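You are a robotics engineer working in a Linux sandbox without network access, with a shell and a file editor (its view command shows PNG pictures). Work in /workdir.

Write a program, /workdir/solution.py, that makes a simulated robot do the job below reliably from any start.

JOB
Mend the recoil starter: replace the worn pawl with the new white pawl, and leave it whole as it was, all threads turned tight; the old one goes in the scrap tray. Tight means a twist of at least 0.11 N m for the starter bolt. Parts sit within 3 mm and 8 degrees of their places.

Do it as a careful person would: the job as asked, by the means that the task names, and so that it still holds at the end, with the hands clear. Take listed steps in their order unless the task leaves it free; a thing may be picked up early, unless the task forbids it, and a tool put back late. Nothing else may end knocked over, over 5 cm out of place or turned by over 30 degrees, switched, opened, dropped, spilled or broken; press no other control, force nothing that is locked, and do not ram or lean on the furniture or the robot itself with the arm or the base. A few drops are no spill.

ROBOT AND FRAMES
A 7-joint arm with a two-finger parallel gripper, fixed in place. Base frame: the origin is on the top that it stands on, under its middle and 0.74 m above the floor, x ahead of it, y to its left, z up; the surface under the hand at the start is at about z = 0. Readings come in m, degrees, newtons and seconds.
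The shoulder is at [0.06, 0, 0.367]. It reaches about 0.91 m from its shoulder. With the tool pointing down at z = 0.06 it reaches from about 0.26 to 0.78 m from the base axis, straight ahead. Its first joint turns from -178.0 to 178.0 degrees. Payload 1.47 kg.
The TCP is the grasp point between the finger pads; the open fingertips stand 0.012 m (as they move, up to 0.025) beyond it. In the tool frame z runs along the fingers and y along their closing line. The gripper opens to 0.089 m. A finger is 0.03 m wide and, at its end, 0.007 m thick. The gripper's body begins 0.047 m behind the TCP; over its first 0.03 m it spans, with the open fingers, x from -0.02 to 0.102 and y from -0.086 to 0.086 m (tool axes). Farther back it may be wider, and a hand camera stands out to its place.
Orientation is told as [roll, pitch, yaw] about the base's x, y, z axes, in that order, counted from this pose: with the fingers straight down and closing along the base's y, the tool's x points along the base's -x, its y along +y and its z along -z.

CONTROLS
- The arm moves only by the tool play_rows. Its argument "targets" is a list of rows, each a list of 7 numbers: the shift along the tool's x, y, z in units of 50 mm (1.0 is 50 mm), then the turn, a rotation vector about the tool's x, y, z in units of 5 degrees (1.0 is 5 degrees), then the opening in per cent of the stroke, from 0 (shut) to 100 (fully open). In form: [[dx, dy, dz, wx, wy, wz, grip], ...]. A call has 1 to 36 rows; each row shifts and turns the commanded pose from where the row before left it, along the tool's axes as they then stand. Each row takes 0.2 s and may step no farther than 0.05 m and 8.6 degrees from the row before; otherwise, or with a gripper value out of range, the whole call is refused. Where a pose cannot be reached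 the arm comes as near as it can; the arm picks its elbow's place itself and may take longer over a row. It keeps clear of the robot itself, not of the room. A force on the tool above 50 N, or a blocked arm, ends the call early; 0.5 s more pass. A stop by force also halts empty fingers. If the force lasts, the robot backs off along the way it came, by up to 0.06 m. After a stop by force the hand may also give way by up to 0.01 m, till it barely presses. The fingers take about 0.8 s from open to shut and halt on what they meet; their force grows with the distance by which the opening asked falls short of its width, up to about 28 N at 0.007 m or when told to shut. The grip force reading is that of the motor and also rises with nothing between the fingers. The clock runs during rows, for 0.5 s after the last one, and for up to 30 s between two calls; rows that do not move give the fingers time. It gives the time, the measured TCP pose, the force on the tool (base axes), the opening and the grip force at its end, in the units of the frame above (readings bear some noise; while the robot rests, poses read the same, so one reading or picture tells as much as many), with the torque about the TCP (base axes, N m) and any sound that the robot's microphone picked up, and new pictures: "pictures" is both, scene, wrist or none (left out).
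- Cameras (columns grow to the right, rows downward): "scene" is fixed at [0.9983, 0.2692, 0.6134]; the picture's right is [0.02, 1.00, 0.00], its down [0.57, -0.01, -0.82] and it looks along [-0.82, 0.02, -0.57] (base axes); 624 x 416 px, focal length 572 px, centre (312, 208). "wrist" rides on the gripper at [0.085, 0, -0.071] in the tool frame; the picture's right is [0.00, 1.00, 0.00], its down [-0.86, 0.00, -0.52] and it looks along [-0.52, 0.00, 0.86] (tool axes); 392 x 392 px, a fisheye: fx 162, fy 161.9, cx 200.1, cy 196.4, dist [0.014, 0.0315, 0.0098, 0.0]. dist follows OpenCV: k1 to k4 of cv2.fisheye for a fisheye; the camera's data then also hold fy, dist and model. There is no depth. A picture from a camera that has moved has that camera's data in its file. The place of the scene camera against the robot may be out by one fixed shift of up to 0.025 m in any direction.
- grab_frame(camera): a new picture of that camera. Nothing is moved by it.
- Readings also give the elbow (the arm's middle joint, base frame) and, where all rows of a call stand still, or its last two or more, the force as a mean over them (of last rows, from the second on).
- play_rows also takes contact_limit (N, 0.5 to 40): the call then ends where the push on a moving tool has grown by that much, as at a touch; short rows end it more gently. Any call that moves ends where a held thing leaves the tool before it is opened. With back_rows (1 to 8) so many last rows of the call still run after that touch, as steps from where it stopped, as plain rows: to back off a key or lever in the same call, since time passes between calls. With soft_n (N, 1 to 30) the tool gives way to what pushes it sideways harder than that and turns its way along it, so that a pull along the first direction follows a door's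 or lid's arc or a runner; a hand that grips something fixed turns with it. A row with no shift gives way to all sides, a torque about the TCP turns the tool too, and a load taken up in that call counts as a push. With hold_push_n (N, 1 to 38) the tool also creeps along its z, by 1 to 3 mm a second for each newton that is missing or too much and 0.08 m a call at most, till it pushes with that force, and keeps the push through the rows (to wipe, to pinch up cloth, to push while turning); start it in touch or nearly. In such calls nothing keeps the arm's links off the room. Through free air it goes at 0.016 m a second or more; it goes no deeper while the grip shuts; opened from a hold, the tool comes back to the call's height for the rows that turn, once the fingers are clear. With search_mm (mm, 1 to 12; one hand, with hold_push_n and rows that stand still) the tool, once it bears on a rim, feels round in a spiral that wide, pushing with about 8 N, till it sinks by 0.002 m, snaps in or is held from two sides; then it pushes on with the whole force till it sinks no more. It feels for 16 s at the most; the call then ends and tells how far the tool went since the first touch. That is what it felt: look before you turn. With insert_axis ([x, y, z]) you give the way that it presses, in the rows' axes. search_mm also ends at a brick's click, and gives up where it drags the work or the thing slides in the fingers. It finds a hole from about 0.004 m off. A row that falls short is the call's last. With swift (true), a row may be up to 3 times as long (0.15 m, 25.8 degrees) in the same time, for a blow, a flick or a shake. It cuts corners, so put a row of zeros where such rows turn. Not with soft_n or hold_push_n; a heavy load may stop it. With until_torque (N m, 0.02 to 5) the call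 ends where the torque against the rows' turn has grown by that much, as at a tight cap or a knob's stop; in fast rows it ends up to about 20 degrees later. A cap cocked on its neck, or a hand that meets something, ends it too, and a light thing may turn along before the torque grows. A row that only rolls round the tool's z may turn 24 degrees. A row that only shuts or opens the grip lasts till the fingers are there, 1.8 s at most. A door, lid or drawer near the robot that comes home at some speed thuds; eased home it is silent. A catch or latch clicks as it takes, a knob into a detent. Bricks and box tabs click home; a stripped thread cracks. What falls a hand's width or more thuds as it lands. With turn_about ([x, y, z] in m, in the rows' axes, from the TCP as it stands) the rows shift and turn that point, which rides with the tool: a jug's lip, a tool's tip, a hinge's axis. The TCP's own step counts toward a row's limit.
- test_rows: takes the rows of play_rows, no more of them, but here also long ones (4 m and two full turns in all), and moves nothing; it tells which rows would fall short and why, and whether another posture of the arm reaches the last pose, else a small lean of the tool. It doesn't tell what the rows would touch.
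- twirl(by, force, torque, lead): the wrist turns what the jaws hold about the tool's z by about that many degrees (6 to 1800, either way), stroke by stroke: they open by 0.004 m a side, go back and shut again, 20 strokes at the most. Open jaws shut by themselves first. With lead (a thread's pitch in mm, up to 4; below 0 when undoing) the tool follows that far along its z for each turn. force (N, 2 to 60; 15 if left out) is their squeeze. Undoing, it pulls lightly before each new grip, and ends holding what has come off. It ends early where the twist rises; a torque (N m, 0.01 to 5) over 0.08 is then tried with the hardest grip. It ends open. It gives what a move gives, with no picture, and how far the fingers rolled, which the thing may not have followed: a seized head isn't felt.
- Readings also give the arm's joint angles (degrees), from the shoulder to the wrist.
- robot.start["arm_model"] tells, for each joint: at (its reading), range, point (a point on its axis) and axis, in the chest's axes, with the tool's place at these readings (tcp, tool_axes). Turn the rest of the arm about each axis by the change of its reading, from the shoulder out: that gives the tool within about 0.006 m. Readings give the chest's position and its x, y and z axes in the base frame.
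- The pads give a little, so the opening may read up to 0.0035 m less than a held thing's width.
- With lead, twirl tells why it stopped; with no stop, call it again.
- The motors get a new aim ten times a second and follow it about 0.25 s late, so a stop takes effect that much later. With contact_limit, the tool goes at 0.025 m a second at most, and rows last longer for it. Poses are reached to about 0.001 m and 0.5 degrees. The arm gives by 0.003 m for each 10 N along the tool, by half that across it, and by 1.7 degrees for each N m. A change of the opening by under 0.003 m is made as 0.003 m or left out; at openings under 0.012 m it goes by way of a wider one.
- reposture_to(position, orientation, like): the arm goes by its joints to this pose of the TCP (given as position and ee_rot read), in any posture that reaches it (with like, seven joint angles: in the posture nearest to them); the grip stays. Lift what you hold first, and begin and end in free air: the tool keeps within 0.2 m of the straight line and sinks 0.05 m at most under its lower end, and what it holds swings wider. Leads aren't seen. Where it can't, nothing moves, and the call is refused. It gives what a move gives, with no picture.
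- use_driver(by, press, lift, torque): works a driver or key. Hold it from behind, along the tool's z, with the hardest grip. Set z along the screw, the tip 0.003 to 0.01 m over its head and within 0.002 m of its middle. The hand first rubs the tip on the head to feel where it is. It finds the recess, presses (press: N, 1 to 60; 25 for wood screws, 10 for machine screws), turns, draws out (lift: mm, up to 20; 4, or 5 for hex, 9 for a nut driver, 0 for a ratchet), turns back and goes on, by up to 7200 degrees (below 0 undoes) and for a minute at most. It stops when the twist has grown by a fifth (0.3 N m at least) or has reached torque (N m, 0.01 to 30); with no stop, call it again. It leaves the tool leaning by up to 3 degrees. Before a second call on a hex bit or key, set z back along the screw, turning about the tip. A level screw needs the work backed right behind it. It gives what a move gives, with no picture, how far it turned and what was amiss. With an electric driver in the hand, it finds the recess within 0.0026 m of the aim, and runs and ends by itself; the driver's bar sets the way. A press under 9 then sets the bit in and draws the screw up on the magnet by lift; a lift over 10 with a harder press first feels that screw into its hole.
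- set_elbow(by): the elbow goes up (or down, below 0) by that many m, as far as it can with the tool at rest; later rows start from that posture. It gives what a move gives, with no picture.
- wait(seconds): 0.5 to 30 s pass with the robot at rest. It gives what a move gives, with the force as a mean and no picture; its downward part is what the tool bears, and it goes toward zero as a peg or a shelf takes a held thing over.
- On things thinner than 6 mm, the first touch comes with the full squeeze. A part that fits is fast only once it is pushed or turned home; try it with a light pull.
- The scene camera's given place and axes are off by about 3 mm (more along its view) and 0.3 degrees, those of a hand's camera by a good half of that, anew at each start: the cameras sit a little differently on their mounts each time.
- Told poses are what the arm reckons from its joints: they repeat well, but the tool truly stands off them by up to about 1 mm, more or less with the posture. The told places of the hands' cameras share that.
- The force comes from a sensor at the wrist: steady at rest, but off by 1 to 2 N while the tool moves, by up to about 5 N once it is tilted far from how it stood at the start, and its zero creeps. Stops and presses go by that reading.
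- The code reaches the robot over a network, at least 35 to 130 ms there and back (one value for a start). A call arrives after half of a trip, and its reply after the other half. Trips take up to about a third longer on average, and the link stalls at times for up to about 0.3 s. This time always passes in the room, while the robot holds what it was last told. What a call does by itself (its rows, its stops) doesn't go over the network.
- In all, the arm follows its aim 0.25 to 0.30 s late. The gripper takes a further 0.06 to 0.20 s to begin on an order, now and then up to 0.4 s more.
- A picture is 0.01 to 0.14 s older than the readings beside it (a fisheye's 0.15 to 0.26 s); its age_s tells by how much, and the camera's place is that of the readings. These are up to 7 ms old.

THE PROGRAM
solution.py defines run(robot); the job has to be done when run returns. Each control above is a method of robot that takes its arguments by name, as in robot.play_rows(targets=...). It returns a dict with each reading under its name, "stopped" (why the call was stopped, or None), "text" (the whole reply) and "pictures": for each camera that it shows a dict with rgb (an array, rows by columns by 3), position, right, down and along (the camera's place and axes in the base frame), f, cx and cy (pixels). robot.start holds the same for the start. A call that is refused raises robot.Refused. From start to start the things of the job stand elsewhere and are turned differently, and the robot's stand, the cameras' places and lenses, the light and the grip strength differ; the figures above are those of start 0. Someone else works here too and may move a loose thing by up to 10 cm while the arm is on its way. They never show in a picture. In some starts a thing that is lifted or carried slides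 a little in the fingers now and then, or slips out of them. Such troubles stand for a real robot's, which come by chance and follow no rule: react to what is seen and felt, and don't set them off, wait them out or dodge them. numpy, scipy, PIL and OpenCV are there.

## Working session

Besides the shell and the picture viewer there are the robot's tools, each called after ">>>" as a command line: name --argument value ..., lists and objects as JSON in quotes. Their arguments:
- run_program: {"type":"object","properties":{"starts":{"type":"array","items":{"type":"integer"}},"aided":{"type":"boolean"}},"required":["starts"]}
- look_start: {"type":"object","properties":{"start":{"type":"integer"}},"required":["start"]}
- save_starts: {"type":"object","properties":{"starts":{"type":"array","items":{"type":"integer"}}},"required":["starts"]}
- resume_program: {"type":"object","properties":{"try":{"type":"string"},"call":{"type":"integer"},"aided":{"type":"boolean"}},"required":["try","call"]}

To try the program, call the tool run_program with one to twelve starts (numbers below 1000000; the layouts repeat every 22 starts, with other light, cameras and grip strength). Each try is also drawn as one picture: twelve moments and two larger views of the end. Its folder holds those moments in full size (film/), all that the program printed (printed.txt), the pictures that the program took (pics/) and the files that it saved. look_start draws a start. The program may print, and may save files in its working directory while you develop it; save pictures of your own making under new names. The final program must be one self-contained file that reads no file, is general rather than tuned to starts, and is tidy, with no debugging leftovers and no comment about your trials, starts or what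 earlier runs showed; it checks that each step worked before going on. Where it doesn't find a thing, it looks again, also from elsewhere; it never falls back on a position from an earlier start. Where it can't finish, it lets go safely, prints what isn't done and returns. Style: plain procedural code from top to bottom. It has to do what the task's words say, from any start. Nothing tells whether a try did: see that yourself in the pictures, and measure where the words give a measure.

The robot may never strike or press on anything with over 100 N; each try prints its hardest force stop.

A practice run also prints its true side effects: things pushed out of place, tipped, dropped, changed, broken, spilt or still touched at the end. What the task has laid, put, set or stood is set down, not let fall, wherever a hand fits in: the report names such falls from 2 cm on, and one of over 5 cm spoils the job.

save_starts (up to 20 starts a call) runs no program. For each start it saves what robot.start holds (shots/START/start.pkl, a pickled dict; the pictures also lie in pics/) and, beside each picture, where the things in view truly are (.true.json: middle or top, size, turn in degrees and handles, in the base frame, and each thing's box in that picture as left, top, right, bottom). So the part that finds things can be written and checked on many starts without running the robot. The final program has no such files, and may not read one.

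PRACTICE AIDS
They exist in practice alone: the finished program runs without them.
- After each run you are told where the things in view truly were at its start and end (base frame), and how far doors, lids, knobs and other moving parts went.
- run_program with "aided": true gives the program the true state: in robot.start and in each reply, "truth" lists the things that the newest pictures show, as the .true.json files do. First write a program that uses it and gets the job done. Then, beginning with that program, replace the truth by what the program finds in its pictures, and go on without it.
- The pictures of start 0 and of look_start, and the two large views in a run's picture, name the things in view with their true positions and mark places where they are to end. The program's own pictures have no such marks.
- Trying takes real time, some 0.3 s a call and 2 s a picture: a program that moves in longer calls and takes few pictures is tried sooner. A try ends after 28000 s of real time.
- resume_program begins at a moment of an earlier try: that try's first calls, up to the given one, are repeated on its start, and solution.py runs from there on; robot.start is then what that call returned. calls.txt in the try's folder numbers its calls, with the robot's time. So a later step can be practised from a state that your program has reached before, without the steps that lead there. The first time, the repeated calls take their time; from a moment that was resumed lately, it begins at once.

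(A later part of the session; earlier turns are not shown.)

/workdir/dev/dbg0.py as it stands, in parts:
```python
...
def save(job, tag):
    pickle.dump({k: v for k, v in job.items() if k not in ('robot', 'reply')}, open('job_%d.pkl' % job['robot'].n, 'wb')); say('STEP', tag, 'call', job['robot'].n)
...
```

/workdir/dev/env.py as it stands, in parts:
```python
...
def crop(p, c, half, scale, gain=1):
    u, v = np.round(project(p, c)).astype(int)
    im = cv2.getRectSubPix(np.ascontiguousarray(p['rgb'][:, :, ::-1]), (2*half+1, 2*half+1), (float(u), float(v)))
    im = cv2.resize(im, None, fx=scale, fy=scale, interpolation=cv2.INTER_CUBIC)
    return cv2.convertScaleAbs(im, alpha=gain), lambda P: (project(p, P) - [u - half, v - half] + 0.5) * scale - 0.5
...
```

>>> run_program --starts '[66,67,68,69,70,71,72,73,74,75,76]'

```text
start 66: the program ran to its end; ended at 719 s after 337 calls; force stops 0; side effects: none; picture: runs/047_start66/film.png
truly, at the start (base frame, m): recoil starter middle [0.244, 0.237, 0.031], turned 45.0 degrees; white pawl middle [0.332, 0.476, 0.011], turned 60.0 degrees; guide plate middle [0.238, 0.231, 0.051], turned 45.0 degrees; brake washer middle [0.238, 0.231, 0.059], turned 45.0 degrees; starter bolt middle [0.238, 0.231, 0.057], turned 45.0 degrees; scrap top [0.435, 0.513, 0.004], turned 36.0 degrees; starter leaflet middle [0.118, 0.5, 0.133], turned 38.0 degrees
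truly, at the end (base frame, m): recoil starter middle [0.244, 0.236, 0.031], turned 50.0 degrees; white pawl middle [0.248, 0.259, 0.032], turned 52.0 degrees; guide plate middle [0.239, 0.23, 0.051], turned 51.0 degrees; brake washer middle [0.239, 0.23, 0.059], turned 51.0 degrees; starter bolt middle [0.239, 0.23, 0.057], turned 125.0 degrees; worn pawl middle [0.432, 0.517, 0.01], turned 43.0 degrees; scrap top [0.435, 0.513, 0.004], turned 36.0 degrees; starter leaflet middle [0.118, 0.5, 0.133], turned 38.0 degrees; pawl block middle [0.492, 0.382, 0.008], turned 35.0 degrees; scrap tray middle [0.435, 0.513, 0.015], turned 36.0 degrees
Trying again: the plate slipped from the fingers
The bolt is tightened to 0.20 N m.
The starter is mended.

start 67: the program ran to its end; ended at 867 s after 432 calls; force stops 0; side effects: none; picture: runs/047_start67/film.png
truly, at the start (base frame, m): recoil starter middle [0.483, 0.21, 0.031], turned 112.0 degrees; white pawl middle [0.283, 0.196, 0.011], turned 94.0 degrees; guide plate middle [0.486, 0.203, 0.051], turned 112.0 degrees; brake washer middle [0.486, 0.203, 0.059], turned 112.0 degrees; starter bolt middle [0.486, 0.203, 0.057], turned 112.0 degrees; worn pawl middle [0.464, 0.225, 0.032], turned 112.0 degrees; scrap top [0.211, 0.287, 0.004], turned -28.0 degrees; scrap tray middle [0.211, 0.287, 0.015], turned -28.0 degrees; pawl block middle [0.079, 0.278, 0.008], turned 177.0 degrees
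truly, at the end (base frame, m): recoil starter middle [0.479, 0.209, 0.031], turned 112.0 degrees; white pawl middle [0.504, 0.179, 0.032], turned -68.0 degrees; white pawl middle [0.46, 0.224, 0.032], turned 111.0 degrees; guide plate middle [0.482, 0.201, 0.051], turned 147.0 degrees; brake washer middle [0.482, 0.202, 0.059], turned 111.0 degrees; starter bolt middle [0.482, 0.201, 0.057], turned -131.0 degrees; worn pawl middle [0.213, 0.287, 0.011], turned -133.0 degrees; scrap top [0.211, 0.287, 0.004], turned -28.0 degrees; starter leaflet middle [0.471, -0.056, 0.133], turned 175.0 degrees; scrap tray middle [0.211, 0.287, 0.015], turned -28.0 degrees; length of timber middle [0.765, -0.053, 0.019], turned -96.0 degrees; pawl block middle [0.079, 0.278, 0.008], turned 177.0 degrees
Trying again: the pawl slipped from the fingers
Trying again: the plate slipped from the fingers
The bolt is tightened to 0.18 N m.
The starter is mended.

start 68: the program ran to its end; ended at 677 s after 313 calls; force stops 0; side effects: none; picture: runs/047_start68/film.png
truly, at the start (base frame, m): recoil starter middle [0.305, 0.154, 0.031], turned -7.0 degrees; white pawl middle [0.267, 0.148, 0.032], turned 173.0 degrees; white pawl middle [0.589, 0.101, 0.011], turned 150.0 degrees; guide plate middle [0.297, 0.156, 0.051], turned -7.0 degrees; brake washer middle [0.297, 0.156, 0.059], turned -7.0 degrees; starter bolt middle [0.297, 0.156, 0.057], turned -7.0 degrees; worn pawl middle [0.328, 0.164, 0.032], turned -7.0 degrees; scrap top [0.598, 0.297, 0.004], turned 11.0 degrees; pawl block middle [0.596, 0.154, 0.008], turned 11.0 degrees
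truly, at the end (base frame, m): recoil starter middle [0.303, 0.155, 0.031], turned -7.0 degrees; white pawl middle [0.325, 0.164, 0.032], turned -6.0 degrees; guide plate middle [0.294, 0.156, 0.051], turned -8.0 degrees; brake washer middle [0.294, 0.157, 0.059], turned -9.0 degrees; starter bolt middle [0.295, 0.156, 0.057], turned 117.0 degrees; worn pawl middle [0.59, 0.311, 0.01], turned 24.0 degrees; scrap top [0.598, 0.297, 0.004], turned 11.0 degrees; starter leaflet middle [0.281, 0.461, 0.133], turned 27.0 degrees; pawl block middle [0.596, 0.155, 0.008], turned 12.0 degrees; scrap tray middle [0.598, 0.297, 0.015], turned 11.0 degrees
The bolt is tightened to 0.16 N m.
The starter is mended.

start 69: the program ran to its end; ended at 742 s after 338 calls; force stops 0; side effects: none; picture: runs/047_start69/film.png
truly, at the start (base frame, m): recoil starter middle [0.409, 0.254, 0.031], turned 164.0 degrees; white pawl middle [0.448, 0.254, 0.032], turned -16.0 degrees; white pawl middle [0.37, 0.124, 0.011], turned 69.0 degrees; guide plate middle [0.417, 0.251, 0.051], turned 164.0 degrees; brake washer middle [0.417, 0.251, 0.059], turned 164.0 degrees; starter bolt middle [0.417, 0.251, 0.057], turned 164.0 degrees; worn pawl middle [0.386, 0.248, 0.032], turned 164.0 degrees; scrap top [0.182, 0.207, 0.004], turned 88.0 degrees; starter leaflet middle [0.39, -0.128, 0.133], turned 160.0 degrees; length of timber middle [0.758, -0.081, 0.019], turned -96.0 degrees
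truly, at the end (base frame, m): recoil starter middle [0.409, 0.254, 0.031], turned 163.0 degrees; white pawl middle [0.448, 0.255, 0.032], turned -17.0 degrees; guide plate middle [0.417, 0.252, 0.051], turned 163.0 degrees; brake washer middle [0.417, 0.252, 0.059], turned 163.0 degrees; starter bolt middle [0.417, 0.252, 0.057], turned -59.0 degrees; scrap tray middle [0.182, 0.207, 0.015], turned 88.0 degrees; pawl block middle [0.077, 0.26, 0.008], turned 177.0 degrees; starter leaflet middle [0.39, -0.128, 0.133], turned 160.0 degrees
Trying again: the pawl is not in the fingers
The bolt is tightened to 0.16 N m.
The starter is mended.

start 70: the program ran to its end; ended at 664 s after 309 calls; force stops 0; side effects: none; picture: runs/047_start70/film.png
truly, at the start (base frame, m): recoil starter middle [0.284, 0.329, 0.031], turned 41.0 degrees; white pawl middle [0.428, 0.234, 0.011], turned 147.0 degrees; guide plate middle [0.278, 0.324, 0.051], turned 41.0 degrees; brake washer middle [0.278, 0.324, 0.059], turned 41.0 degrees; starter bolt middle [0.278, 0.324, 0.057], turned 41.0 degrees; worn pawl middle [0.292, 0.352, 0.032], turned 41.0 degrees; scrap top [0.456, 0.523, 0.004], turned 34.0 degrees; starter leaflet middle [0.007, 0.518, 0.133], turned 36.0 degrees; pawl block middle [0.51, 0.391, 0.008], turned 34.0 degrees
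truly, at the end (base frame, m): recoil starter middle [0.284, 0.33, 0.031], turned 41.0 degrees; white pawl middle [0.292, 0.353, 0.032], turned 42.0 degrees; guide plate middle [0.278, 0.325, 0.051], turned 41.0 degrees; brake washer middle [0.278, 0.325, 0.059], turned 40.0 degrees; starter bolt middle [0.278, 0.325, 0.057], turned 139.0 degrees; worn pawl middle [0.457, 0.525, 0.011], turned -38.0 degrees; scrap top [0.456, 0.523, 0.004], turned 34.0 degrees; pawl block middle [0.51, 0.391, 0.008], turned 34.0 degrees; scrap tray middle [0.456, 0.523, 0.015], turned 34.0 degrees; starter leaflet middle [0.007, 0.518, 0.133], turned 36.0 degrees
The bolt is tightened to 0.17 N m.
The starter is mended.

start 71: the program ran to its end; ended at 717 s after 338 calls; force stops 0; side effects: none; picture: runs/047_start71/film.png
truly, at the start (base frame, m): recoil starter middle [0.232, 0.251, 0.031], turned 1.0 degrees; white pawl middle [0.371, 0.406, 0.011], turned -60.0 degrees; guide plate middle [0.224, 0.251, 0.051], turned 1.0 degrees; brake washer middle [0.224, 0.251, 0.059], turned 1.0 degrees; starter bolt middle [0.224, 0.251, 0.057], turned 1.0 degrees; worn pawl middle [0.253, 0.263, 0.032], turned 1.0 degrees; scrap top [0.437, 0.547, 0.004], turned 35.0 degrees; starter leaflet middle [0.123, 0.612, 0.133], turned 35.0 degrees; length of timber middle [-0.252, 0.259, 0.019], turned 122.0 degrees
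truly, at the end (base frame, m): recoil starter middle [0.232, 0.252, 0.031], turned 3.0 degrees; white pawl middle [0.252, 0.265, 0.032], turned 3.0 degrees; guide plate middle [0.224, 0.252, 0.051], turned 2.0 degrees; brake washer middle [0.224, 0.252, 0.059], turned 2.0 degrees; starter bolt middle [0.223, 0.251, 0.057], turned 141.0 degrees; worn pawl middle [0.44, 0.548, 0.011], turned -32.0 degrees; scrap top [0.437, 0.547, 0.004], turned 35.0 degrees; pawl block middle [0.493, 0.415, 0.008], turned 35.0 degrees; starter leaflet middle [0.123, 0.612, 0.133], turned 35.0 degrees; scrap tray middle [0.437, 0.547, 0.015], turned 35.0 degrees
Trying again: the pawl is not in the fingers
The bolt is tightened to 0.17 N m.
The starter is mended.

start 72: the program ran to its end; ended at 647 s after 300 calls; force stops 0; side effects: none; picture: runs/047_start72/film.png
truly, at the start (base frame, m): recoil starter middle [0.295, 0.364, 0.031], turned -8.0 degrees; white pawl middle [0.602, 0.495, 0.011], turned 87.0 degrees; guide plate middle [0.287, 0.366, 0.051], turned -8.0 degrees; brake washer middle [0.287, 0.366, 0.059], turned -8.0 degrees; starter bolt middle [0.287, 0.366, 0.057], turned -8.0 degrees; scrap top [0.445, 0.586, 0.004], turned 37.0 degrees
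truly, at the end (base frame, m): recoil starter middle [0.295, 0.364, 0.031], turned -8.0 degrees; white pawl middle [0.317, 0.374, 0.032], turned -7.0 degrees; guide plate middle [0.287, 0.366, 0.051], turned -9.0 degrees; brake washer middle [0.287, 0.366, 0.059], turned -9.0 degrees; starter bolt middle [0.287, 0.366, 0.057], turned 82.0 degrees; worn pawl middle [0.459, 0.593, 0.01], turned -57.0 degrees; scrap top [0.445, 0.586, 0.004], turned 37.0 degrees; pawl block middle [0.503, 0.455, 0.008], turned 36.0 degrees; scrap tray middle [0.445, 0.586, 0.015], turned 37.0 degrees; starter leaflet middle [0.007, 0.49, 0.133], turned 32.0 degrees
The bolt is tightened to 0.16 N m.
The starter is mended.

start 73: the program ran to its end; ended at 642 s after 303 calls; force stops 0; side effects: none; picture: runs/047_start73/film.png
truly, at the start (base frame, m): recoil starter middle [0.377, 0.257, 0.031], turned 35.0 degrees; white pawl middle [0.576, 0.325, 0.011], turned 83.0 degrees; guide plate middle [0.371, 0.252, 0.051], turned 35.0 degrees; brake washer middle [0.371, 0.252, 0.059], turned 35.0 degrees; starter bolt middle [0.371, 0.252, 0.057], turned 35.0 degrees; scrap top [0.497, 0.511, 0.004], turned 31.0 degrees; pawl block middle [0.543, 0.375, 0.008], turned 31.0 degrees; scrap tray middle [0.497, 0.511, 0.015], turned 31.0 degrees
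truly, at the end (base frame, m): recoil starter middle [0.377, 0.256, 0.031], turned 33.0 degrees; white pawl middle [0.388, 0.278, 0.032], turned 34.0 degrees; guide plate middle [0.371, 0.252, 0.051], turned 33.0 degrees; brake washer middle [0.371, 0.252, 0.059], turned 33.0 degrees; starter bolt middle [0.371, 0.252, 0.057], turned 120.0 degrees; worn pawl middle [0.499, 0.511, 0.011], turned -38.0 degrees; scrap top [0.497, 0.511, 0.004], turned 31.0 degrees; pawl block middle [0.542, 0.374, 0.008], turned 30.0 degrees; scrap tray middle [0.497, 0.511, 0.015], turned 31.0 degrees; starter leaflet middle [0.038, 0.533, 0.133], turned 23.0 degrees
The bolt is tightened to 0.18 N m.
The starter is mended.

start 74: the program ran to its end; ended at 638 s after 305 calls; force stops 0; side effects: none; picture: runs/047_start74/film.png
truly, at the start (base frame, m): recoil starter middle [0.302, 0.331, 0.031], turned 31.0 degrees; white pawl middle [0.547, 0.359, 0.011], turned -172.0 degrees; guide plate middle [0.295, 0.327, 0.051], turned 31.0 degrees; brake washer middle [0.295, 0.327, 0.059], turned 31.0 degrees; starter bolt middle [0.295, 0.327, 0.057], turned 31.0 degrees; worn pawl middle [0.314, 0.352, 0.032], turned 31.0 degrees; scrap top [0.43, 0.542, 0.004], turned 37.0 degrees; pawl block middle [0.491, 0.413, 0.008], turned 37.0 degrees; scrap tray middle [0.43, 0.542, 0.015], turned 37.0 degrees; starter leaflet middle [-0.017, 0.468, 0.133], turned 26.0 degrees
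truly, at the end (base frame, m): recoil starter middle [0.303, 0.335, 0.031], turned 30.0 degrees; white pawl middle [0.315, 0.356, 0.032], turned 30.0 degrees; guide plate middle [0.296, 0.331, 0.051], turned 30.0 degrees; brake washer middle [0.296, 0.331, 0.059], turned 29.0 degrees; starter bolt middle [0.296, 0.331, 0.057], turned 136.0 degrees; worn pawl middle [0.431, 0.543, 0.011], turned -35.0 degrees; scrap top [0.43, 0.542, 0.004], turned 37.0 degrees; pawl block middle [0.491, 0.413, 0.008], turned 38.0 degrees; scrap tray middle [0.43, 0.542, 0.015], turned 37.0 degrees; starter leaflet middle [-0.017, 0.468, 0.133], turned 26.0 degrees
The bolt is tightened to 0.18 N m.
The starter is mended.

start 75: the program ran to its end; ended at 662 s after 314 calls; force stops 0; side effects: none; picture: runs/047_start75/film.png
truly, at the start (base frame, m): recoil starter middle [0.028, -0.239, 0.031], turned -97.0 degrees; white pawl middle [0.021, -0.201, 0.032], turned 83.0 degrees; white pawl middle [0.099, -0.68, 0.011], turned 111.0 degrees; guide plate middle [0.029, -0.231, 0.051], turned -97.0 degrees; brake washer middle [0.029, -0.231, 0.059], turned -97.0 degrees; starter bolt middle [0.029, -0.231, 0.057], turned -97.0 degrees; worn pawl middle [0.037, -0.262, 0.032], turned -97.0 degrees; scrap top [0.1, -0.51, 0.004], turned 1.0 degrees; scrap tray middle [0.1, -0.51, 0.015], turned 1.0 degrees; starter leaflet middle [0.333, -0.37, 0.133], turned -97.0 degrees; pawl block middle [0.016, -0.615, 0.008], turned -91.0 degrees
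truly, at the end (base frame, m): recoil starter middle [0.028, -0.238, 0.031], turned -98.0 degrees; white pawl middle [0.021, -0.2, 0.032], turned 82.0 degrees; white pawl middle [0.036, -0.261, 0.032], turned -99.0 degrees; guide plate middle [0.029, -0.23, 0.051], turned -98.0 degrees; brake washer middle [0.029, -0.231, 0.059], turned -98.0 degrees; starter bolt middle [0.029, -0.23, 0.057], turned 44.0 degrees; worn pawl middle [0.1, -0.512, 0.011], turned -174.0 degrees; scrap top [0.1, -0.51, 0.004], turned 1.0 degrees; scrap tray middle [0.1, -0.51, 0.015], turned 1.0 degrees; starter leaflet middle [0.333, -0.37, 0.133], turned -97.0 degrees; pawl block middle [0.015, -0.615, 0.008], turned -91.0 degrees; length of timber middle [0.332, 0.078, 0.019], turned -4.0 degrees
The bolt is tightened to 0.20 N m.
The starter is mended.

start 76: the program ran to its end; ended at 680 s after 303 calls; force stops 0; side effects: none; picture: runs/047_start76/film.png
truly, at the start (base frame, m): recoil starter middle [0.13, -0.223, 0.031], turned -48.0 degrees; white pawl middle [0.514, -0.603, 0.011], turned 73.0 degrees; guide plate middle [0.125, -0.217, 0.051], turned -48.0 degrees; brake washer middle [0.125, -0.217, 0.059], turned -48.0 degrees; starter bolt middle [0.125, -0.217, 0.057], turned -48.0 degrees; worn pawl middle [0.153, -0.23, 0.032], turned -48.0 degrees; scrap top [0.372, -0.277, 0.004], turned 115.0 degrees; starter leaflet middle [0.591, -0.084, 0.133], turned -60.0 degrees; scrap tray middle [0.372, -0.277, 0.015], turned 115.0 degrees
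truly, at the end (base frame, m): recoil starter middle [0.129, -0.223, 0.031], turned -48.0 degrees; white pawl middle [0.152, -0.231, 0.032], turned -49.0 degrees; guide plate middle [0.124, -0.217, 0.051], turned -49.0 degrees; brake washer middle [0.124, -0.217, 0.059], turned -49.0 degrees; starter bolt middle [0.123, -0.217, 0.057], turned 71.0 degrees; worn pawl middle [0.359, -0.284, 0.01], turned 113.0 degrees; scrap top [0.372, -0.277, 0.004], turned 115.0 degrees; scrap tray middle [0.372, -0.277, 0.015], turned 115.0 degrees; pawl block middle [0.365, -0.521, 0.008], turned -59.0 degrees
The bolt is tightened to 0.17 N m.
The starter is mended.
```

View /workdir/runs/047_start69/film.png

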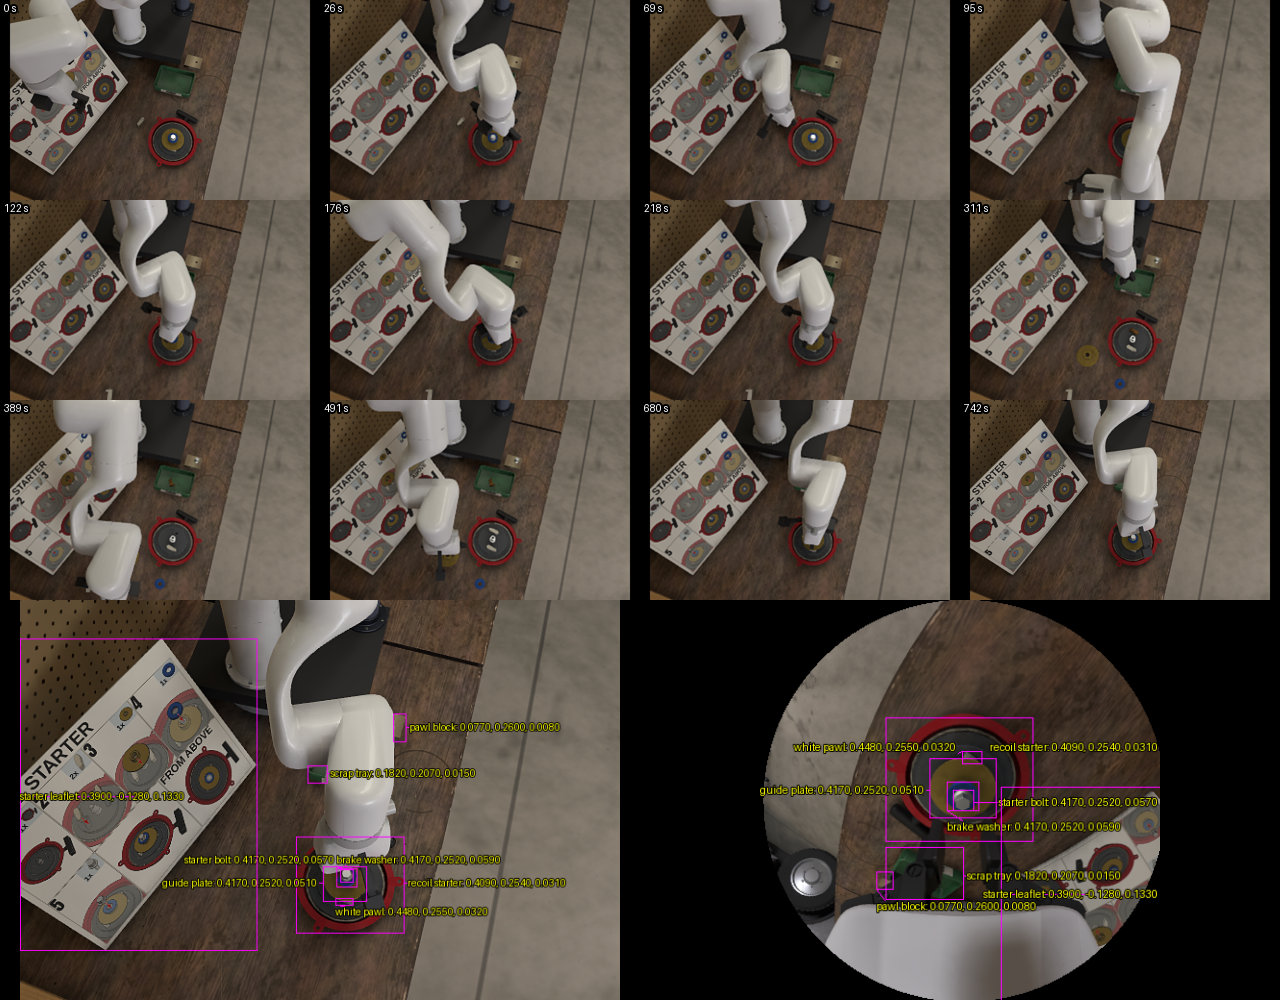

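View /workdir/runs/047_start67/film.png

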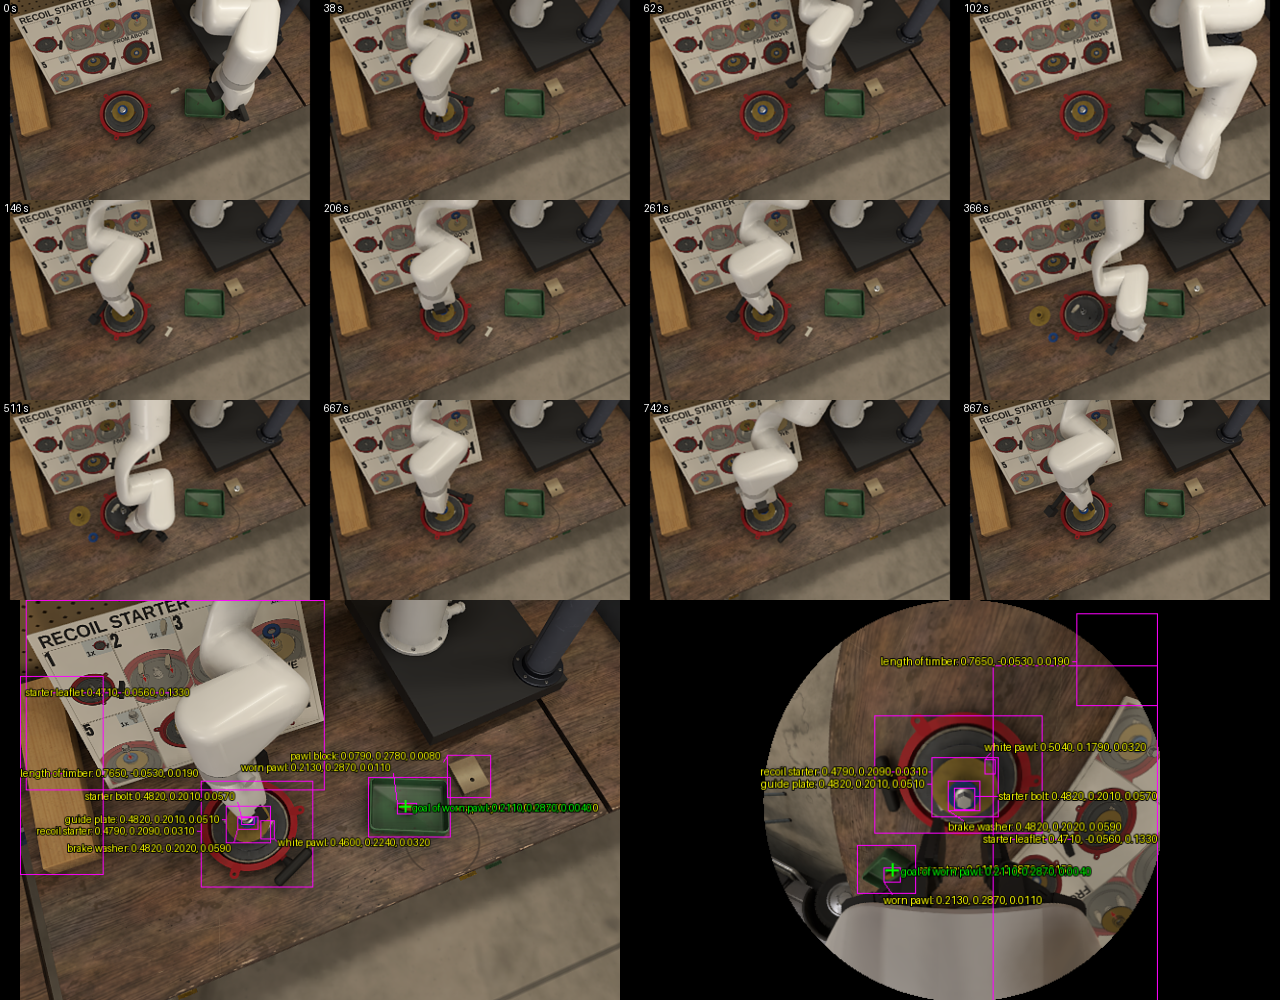

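```bash
cd /workdir && ls runs/047_start69 runs/047_start69/film; ls runs/047_start69/pics | grep png | tr '\n' ' '
```

```text
runs/047_start69:
calls.txt
film
film.png
pics
printed.txt
solution.py

runs/047_start69/film:
00_0s.png
01_26s.png
02_69s.png
03_95s.png
04_122s.png
05_176s.png
06_218s.png
07_311s.png
08_389s.png
09_491s.png
10_680s.png
11_742s.png
000_scene.png 000_wrist.png 002_scene.png 003_wrist.png 006_wrist.png 008_wrist.png 010_wrist.png 013_wrist.png 015_wrist.png 017_wrist.png 020_wrist.png 023_wrist.png 026_wrist.png 030_wrist.png 031_scene.png 035_wrist.png 052_wrist.png 071_wrist.png 075_wrist.png 144_wrist.png 152_wrist.png 164_wrist.png 175_wrist.png 177_wrist.png 181_wrist.png 184_wrist.png 197_wrist.png 201_wrist.png 213_wrist.png 215_wrist.png 217_wrist.png 220_wrist.png 222_wrist.png 224_wrist.png 227_wrist.png 229_wrist.png 244_wrist.png 257_wrist.png 264_wrist.png 266_wrist.png 271_wrist.png 276_wrist.png 282_wrist.png 284_wrist.png 289_wrist.png 295_wrist.png 302_wrist.png 304_wrist.png 309_wrist.png 314_wrist.png 322_wrist.png 381_wrist.png 
```

```bash
cd /workdir && ls runs/047_start67/pics | grep png | tr '\n' ' '; python3 - <<'E'
from PIL import Image
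names=['runs/047_start69/pics/%s_wrist.png'%n for n in ('175','177','213','215','217','220','222','224','227','229','244','257')]
W=Image.new('RGB',(4*392,3*392))
for i,n in enumerate(names):
    im=Image.open(n).crop((100,90,300,290)).resize((392,392),Image.LANCZOS)
    W.paste(im,((i%4)*392,(i//4)*392))
W.save('/tmp/m69.png')
E
```

```text
000_scene.png 000_wrist.png 002_scene.png 003_wrist.png 006_wrist.png 008_wrist.png 010_wrist.png 013_wrist.png 015_wrist.png 017_wrist.png 020_wrist.png 023_wrist.png 026_wrist.png 030_wrist.png 031_scene.png 035_wrist.png 037_wrist.png 055_wrist.png 073_wrist.png 077_wrist.png 148_wrist.png 156_wrist.png 168_wrist.png 179_wrist.png 181_wrist.png 184_wrist.png 188_wrist.png 199_wrist.png 203_wrist.png 218_wrist.png 233_wrist.png 235_wrist.png 237_wrist.png 239_wrist.png 241_wrist.png 243_wrist.png 246_wrist.png 249_wrist.png 251_wrist.png 266_wrist.png 277_wrist.png 284_wrist.png 286_wrist.png 290_wrist.png 300_wrist.png 302_wrist.png 304_wrist.png 306_wrist.png 308_wrist.png 310_wrist.png 313_wrist.png 317_wrist.png 323_wrist.png 329_wrist.png 331_wrist.png 335_wrist.png 342_wrist.png 348_wrist.png 350_wrist.png 356_wrist.png 358_wrist.png 362_wrist.png 365_wrist.png 369_wrist.png 375_wrist.png 420_wrist.png 479_wrist.png 
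```

View /tmp/m69.png

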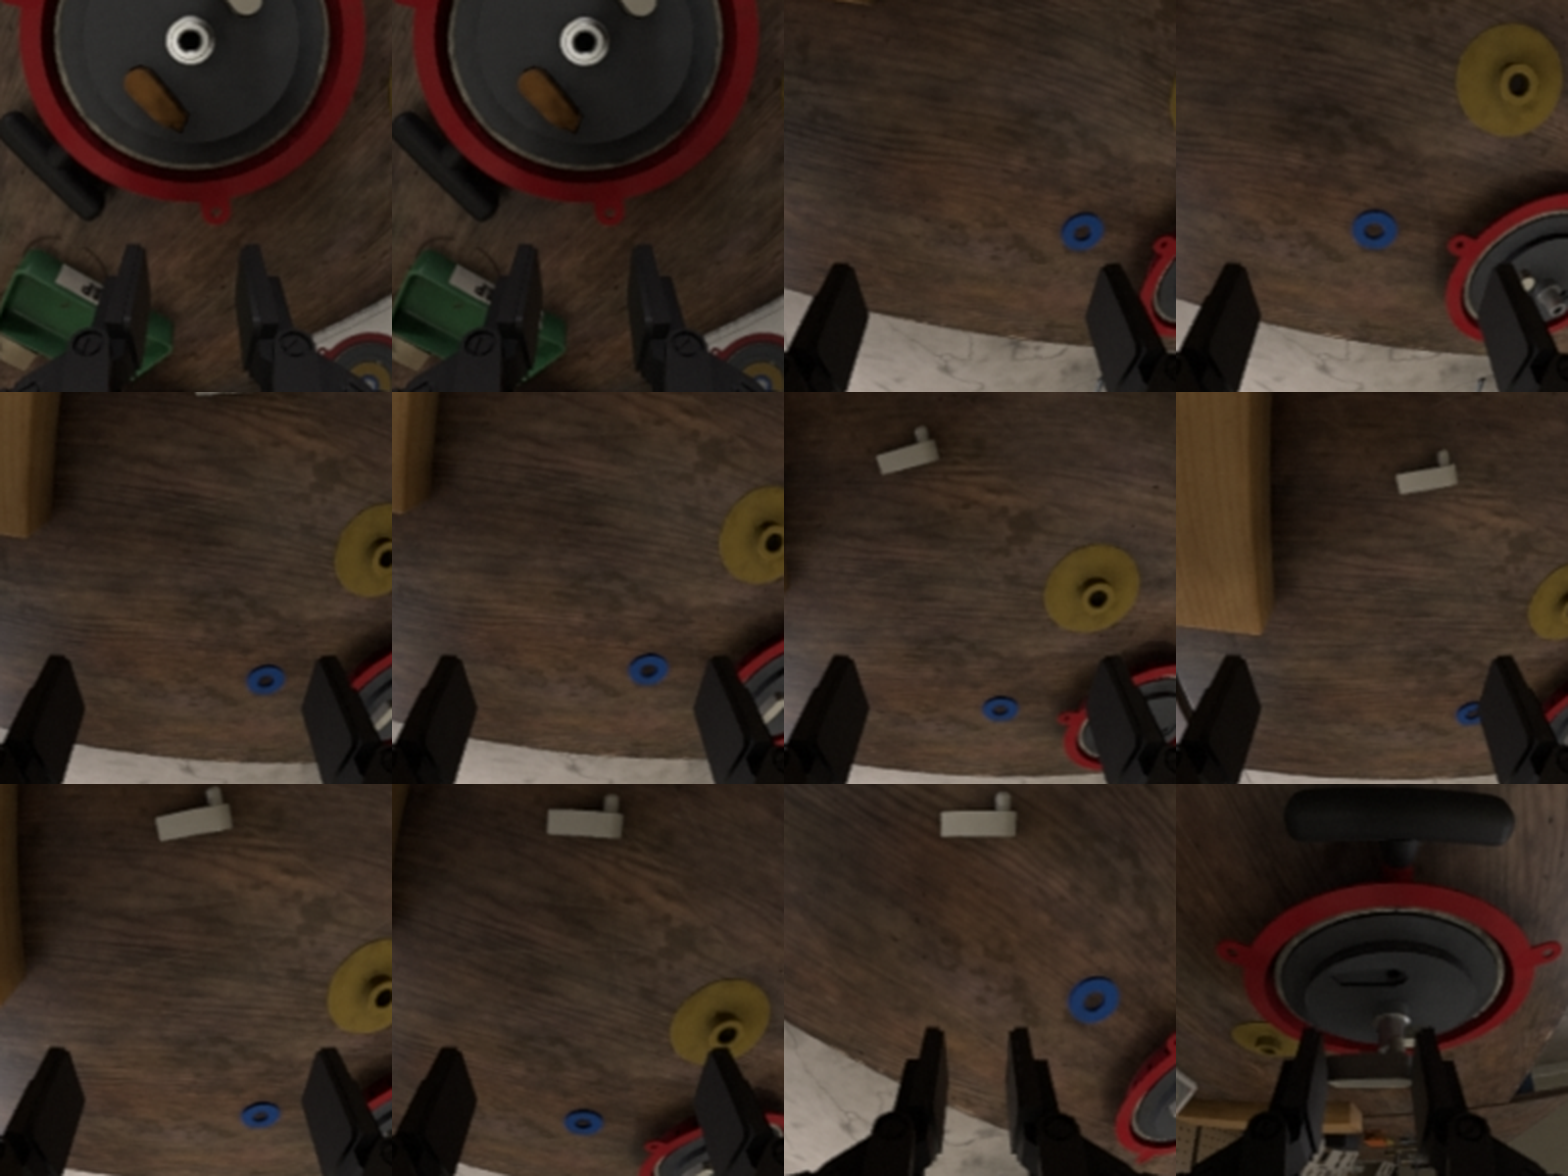

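```bash
cd /workdir && python3 - <<'E'
from PIL import Image
names=['runs/047_start69/pics/%s_wrist.png'%n for n in ('177','264','266','381')]
W=Image.new('RGB',(2*640,2*640))
for i,n in enumerate(names):
    im=Image.open(n).crop((80,10,320,250)).resize((640,640),Image.LANCZOS)
    W.paste(im,((i%2)*640,(i//2)*640))
W.save('/tmp/m69b.png')
E
```

```text
(no output)
```

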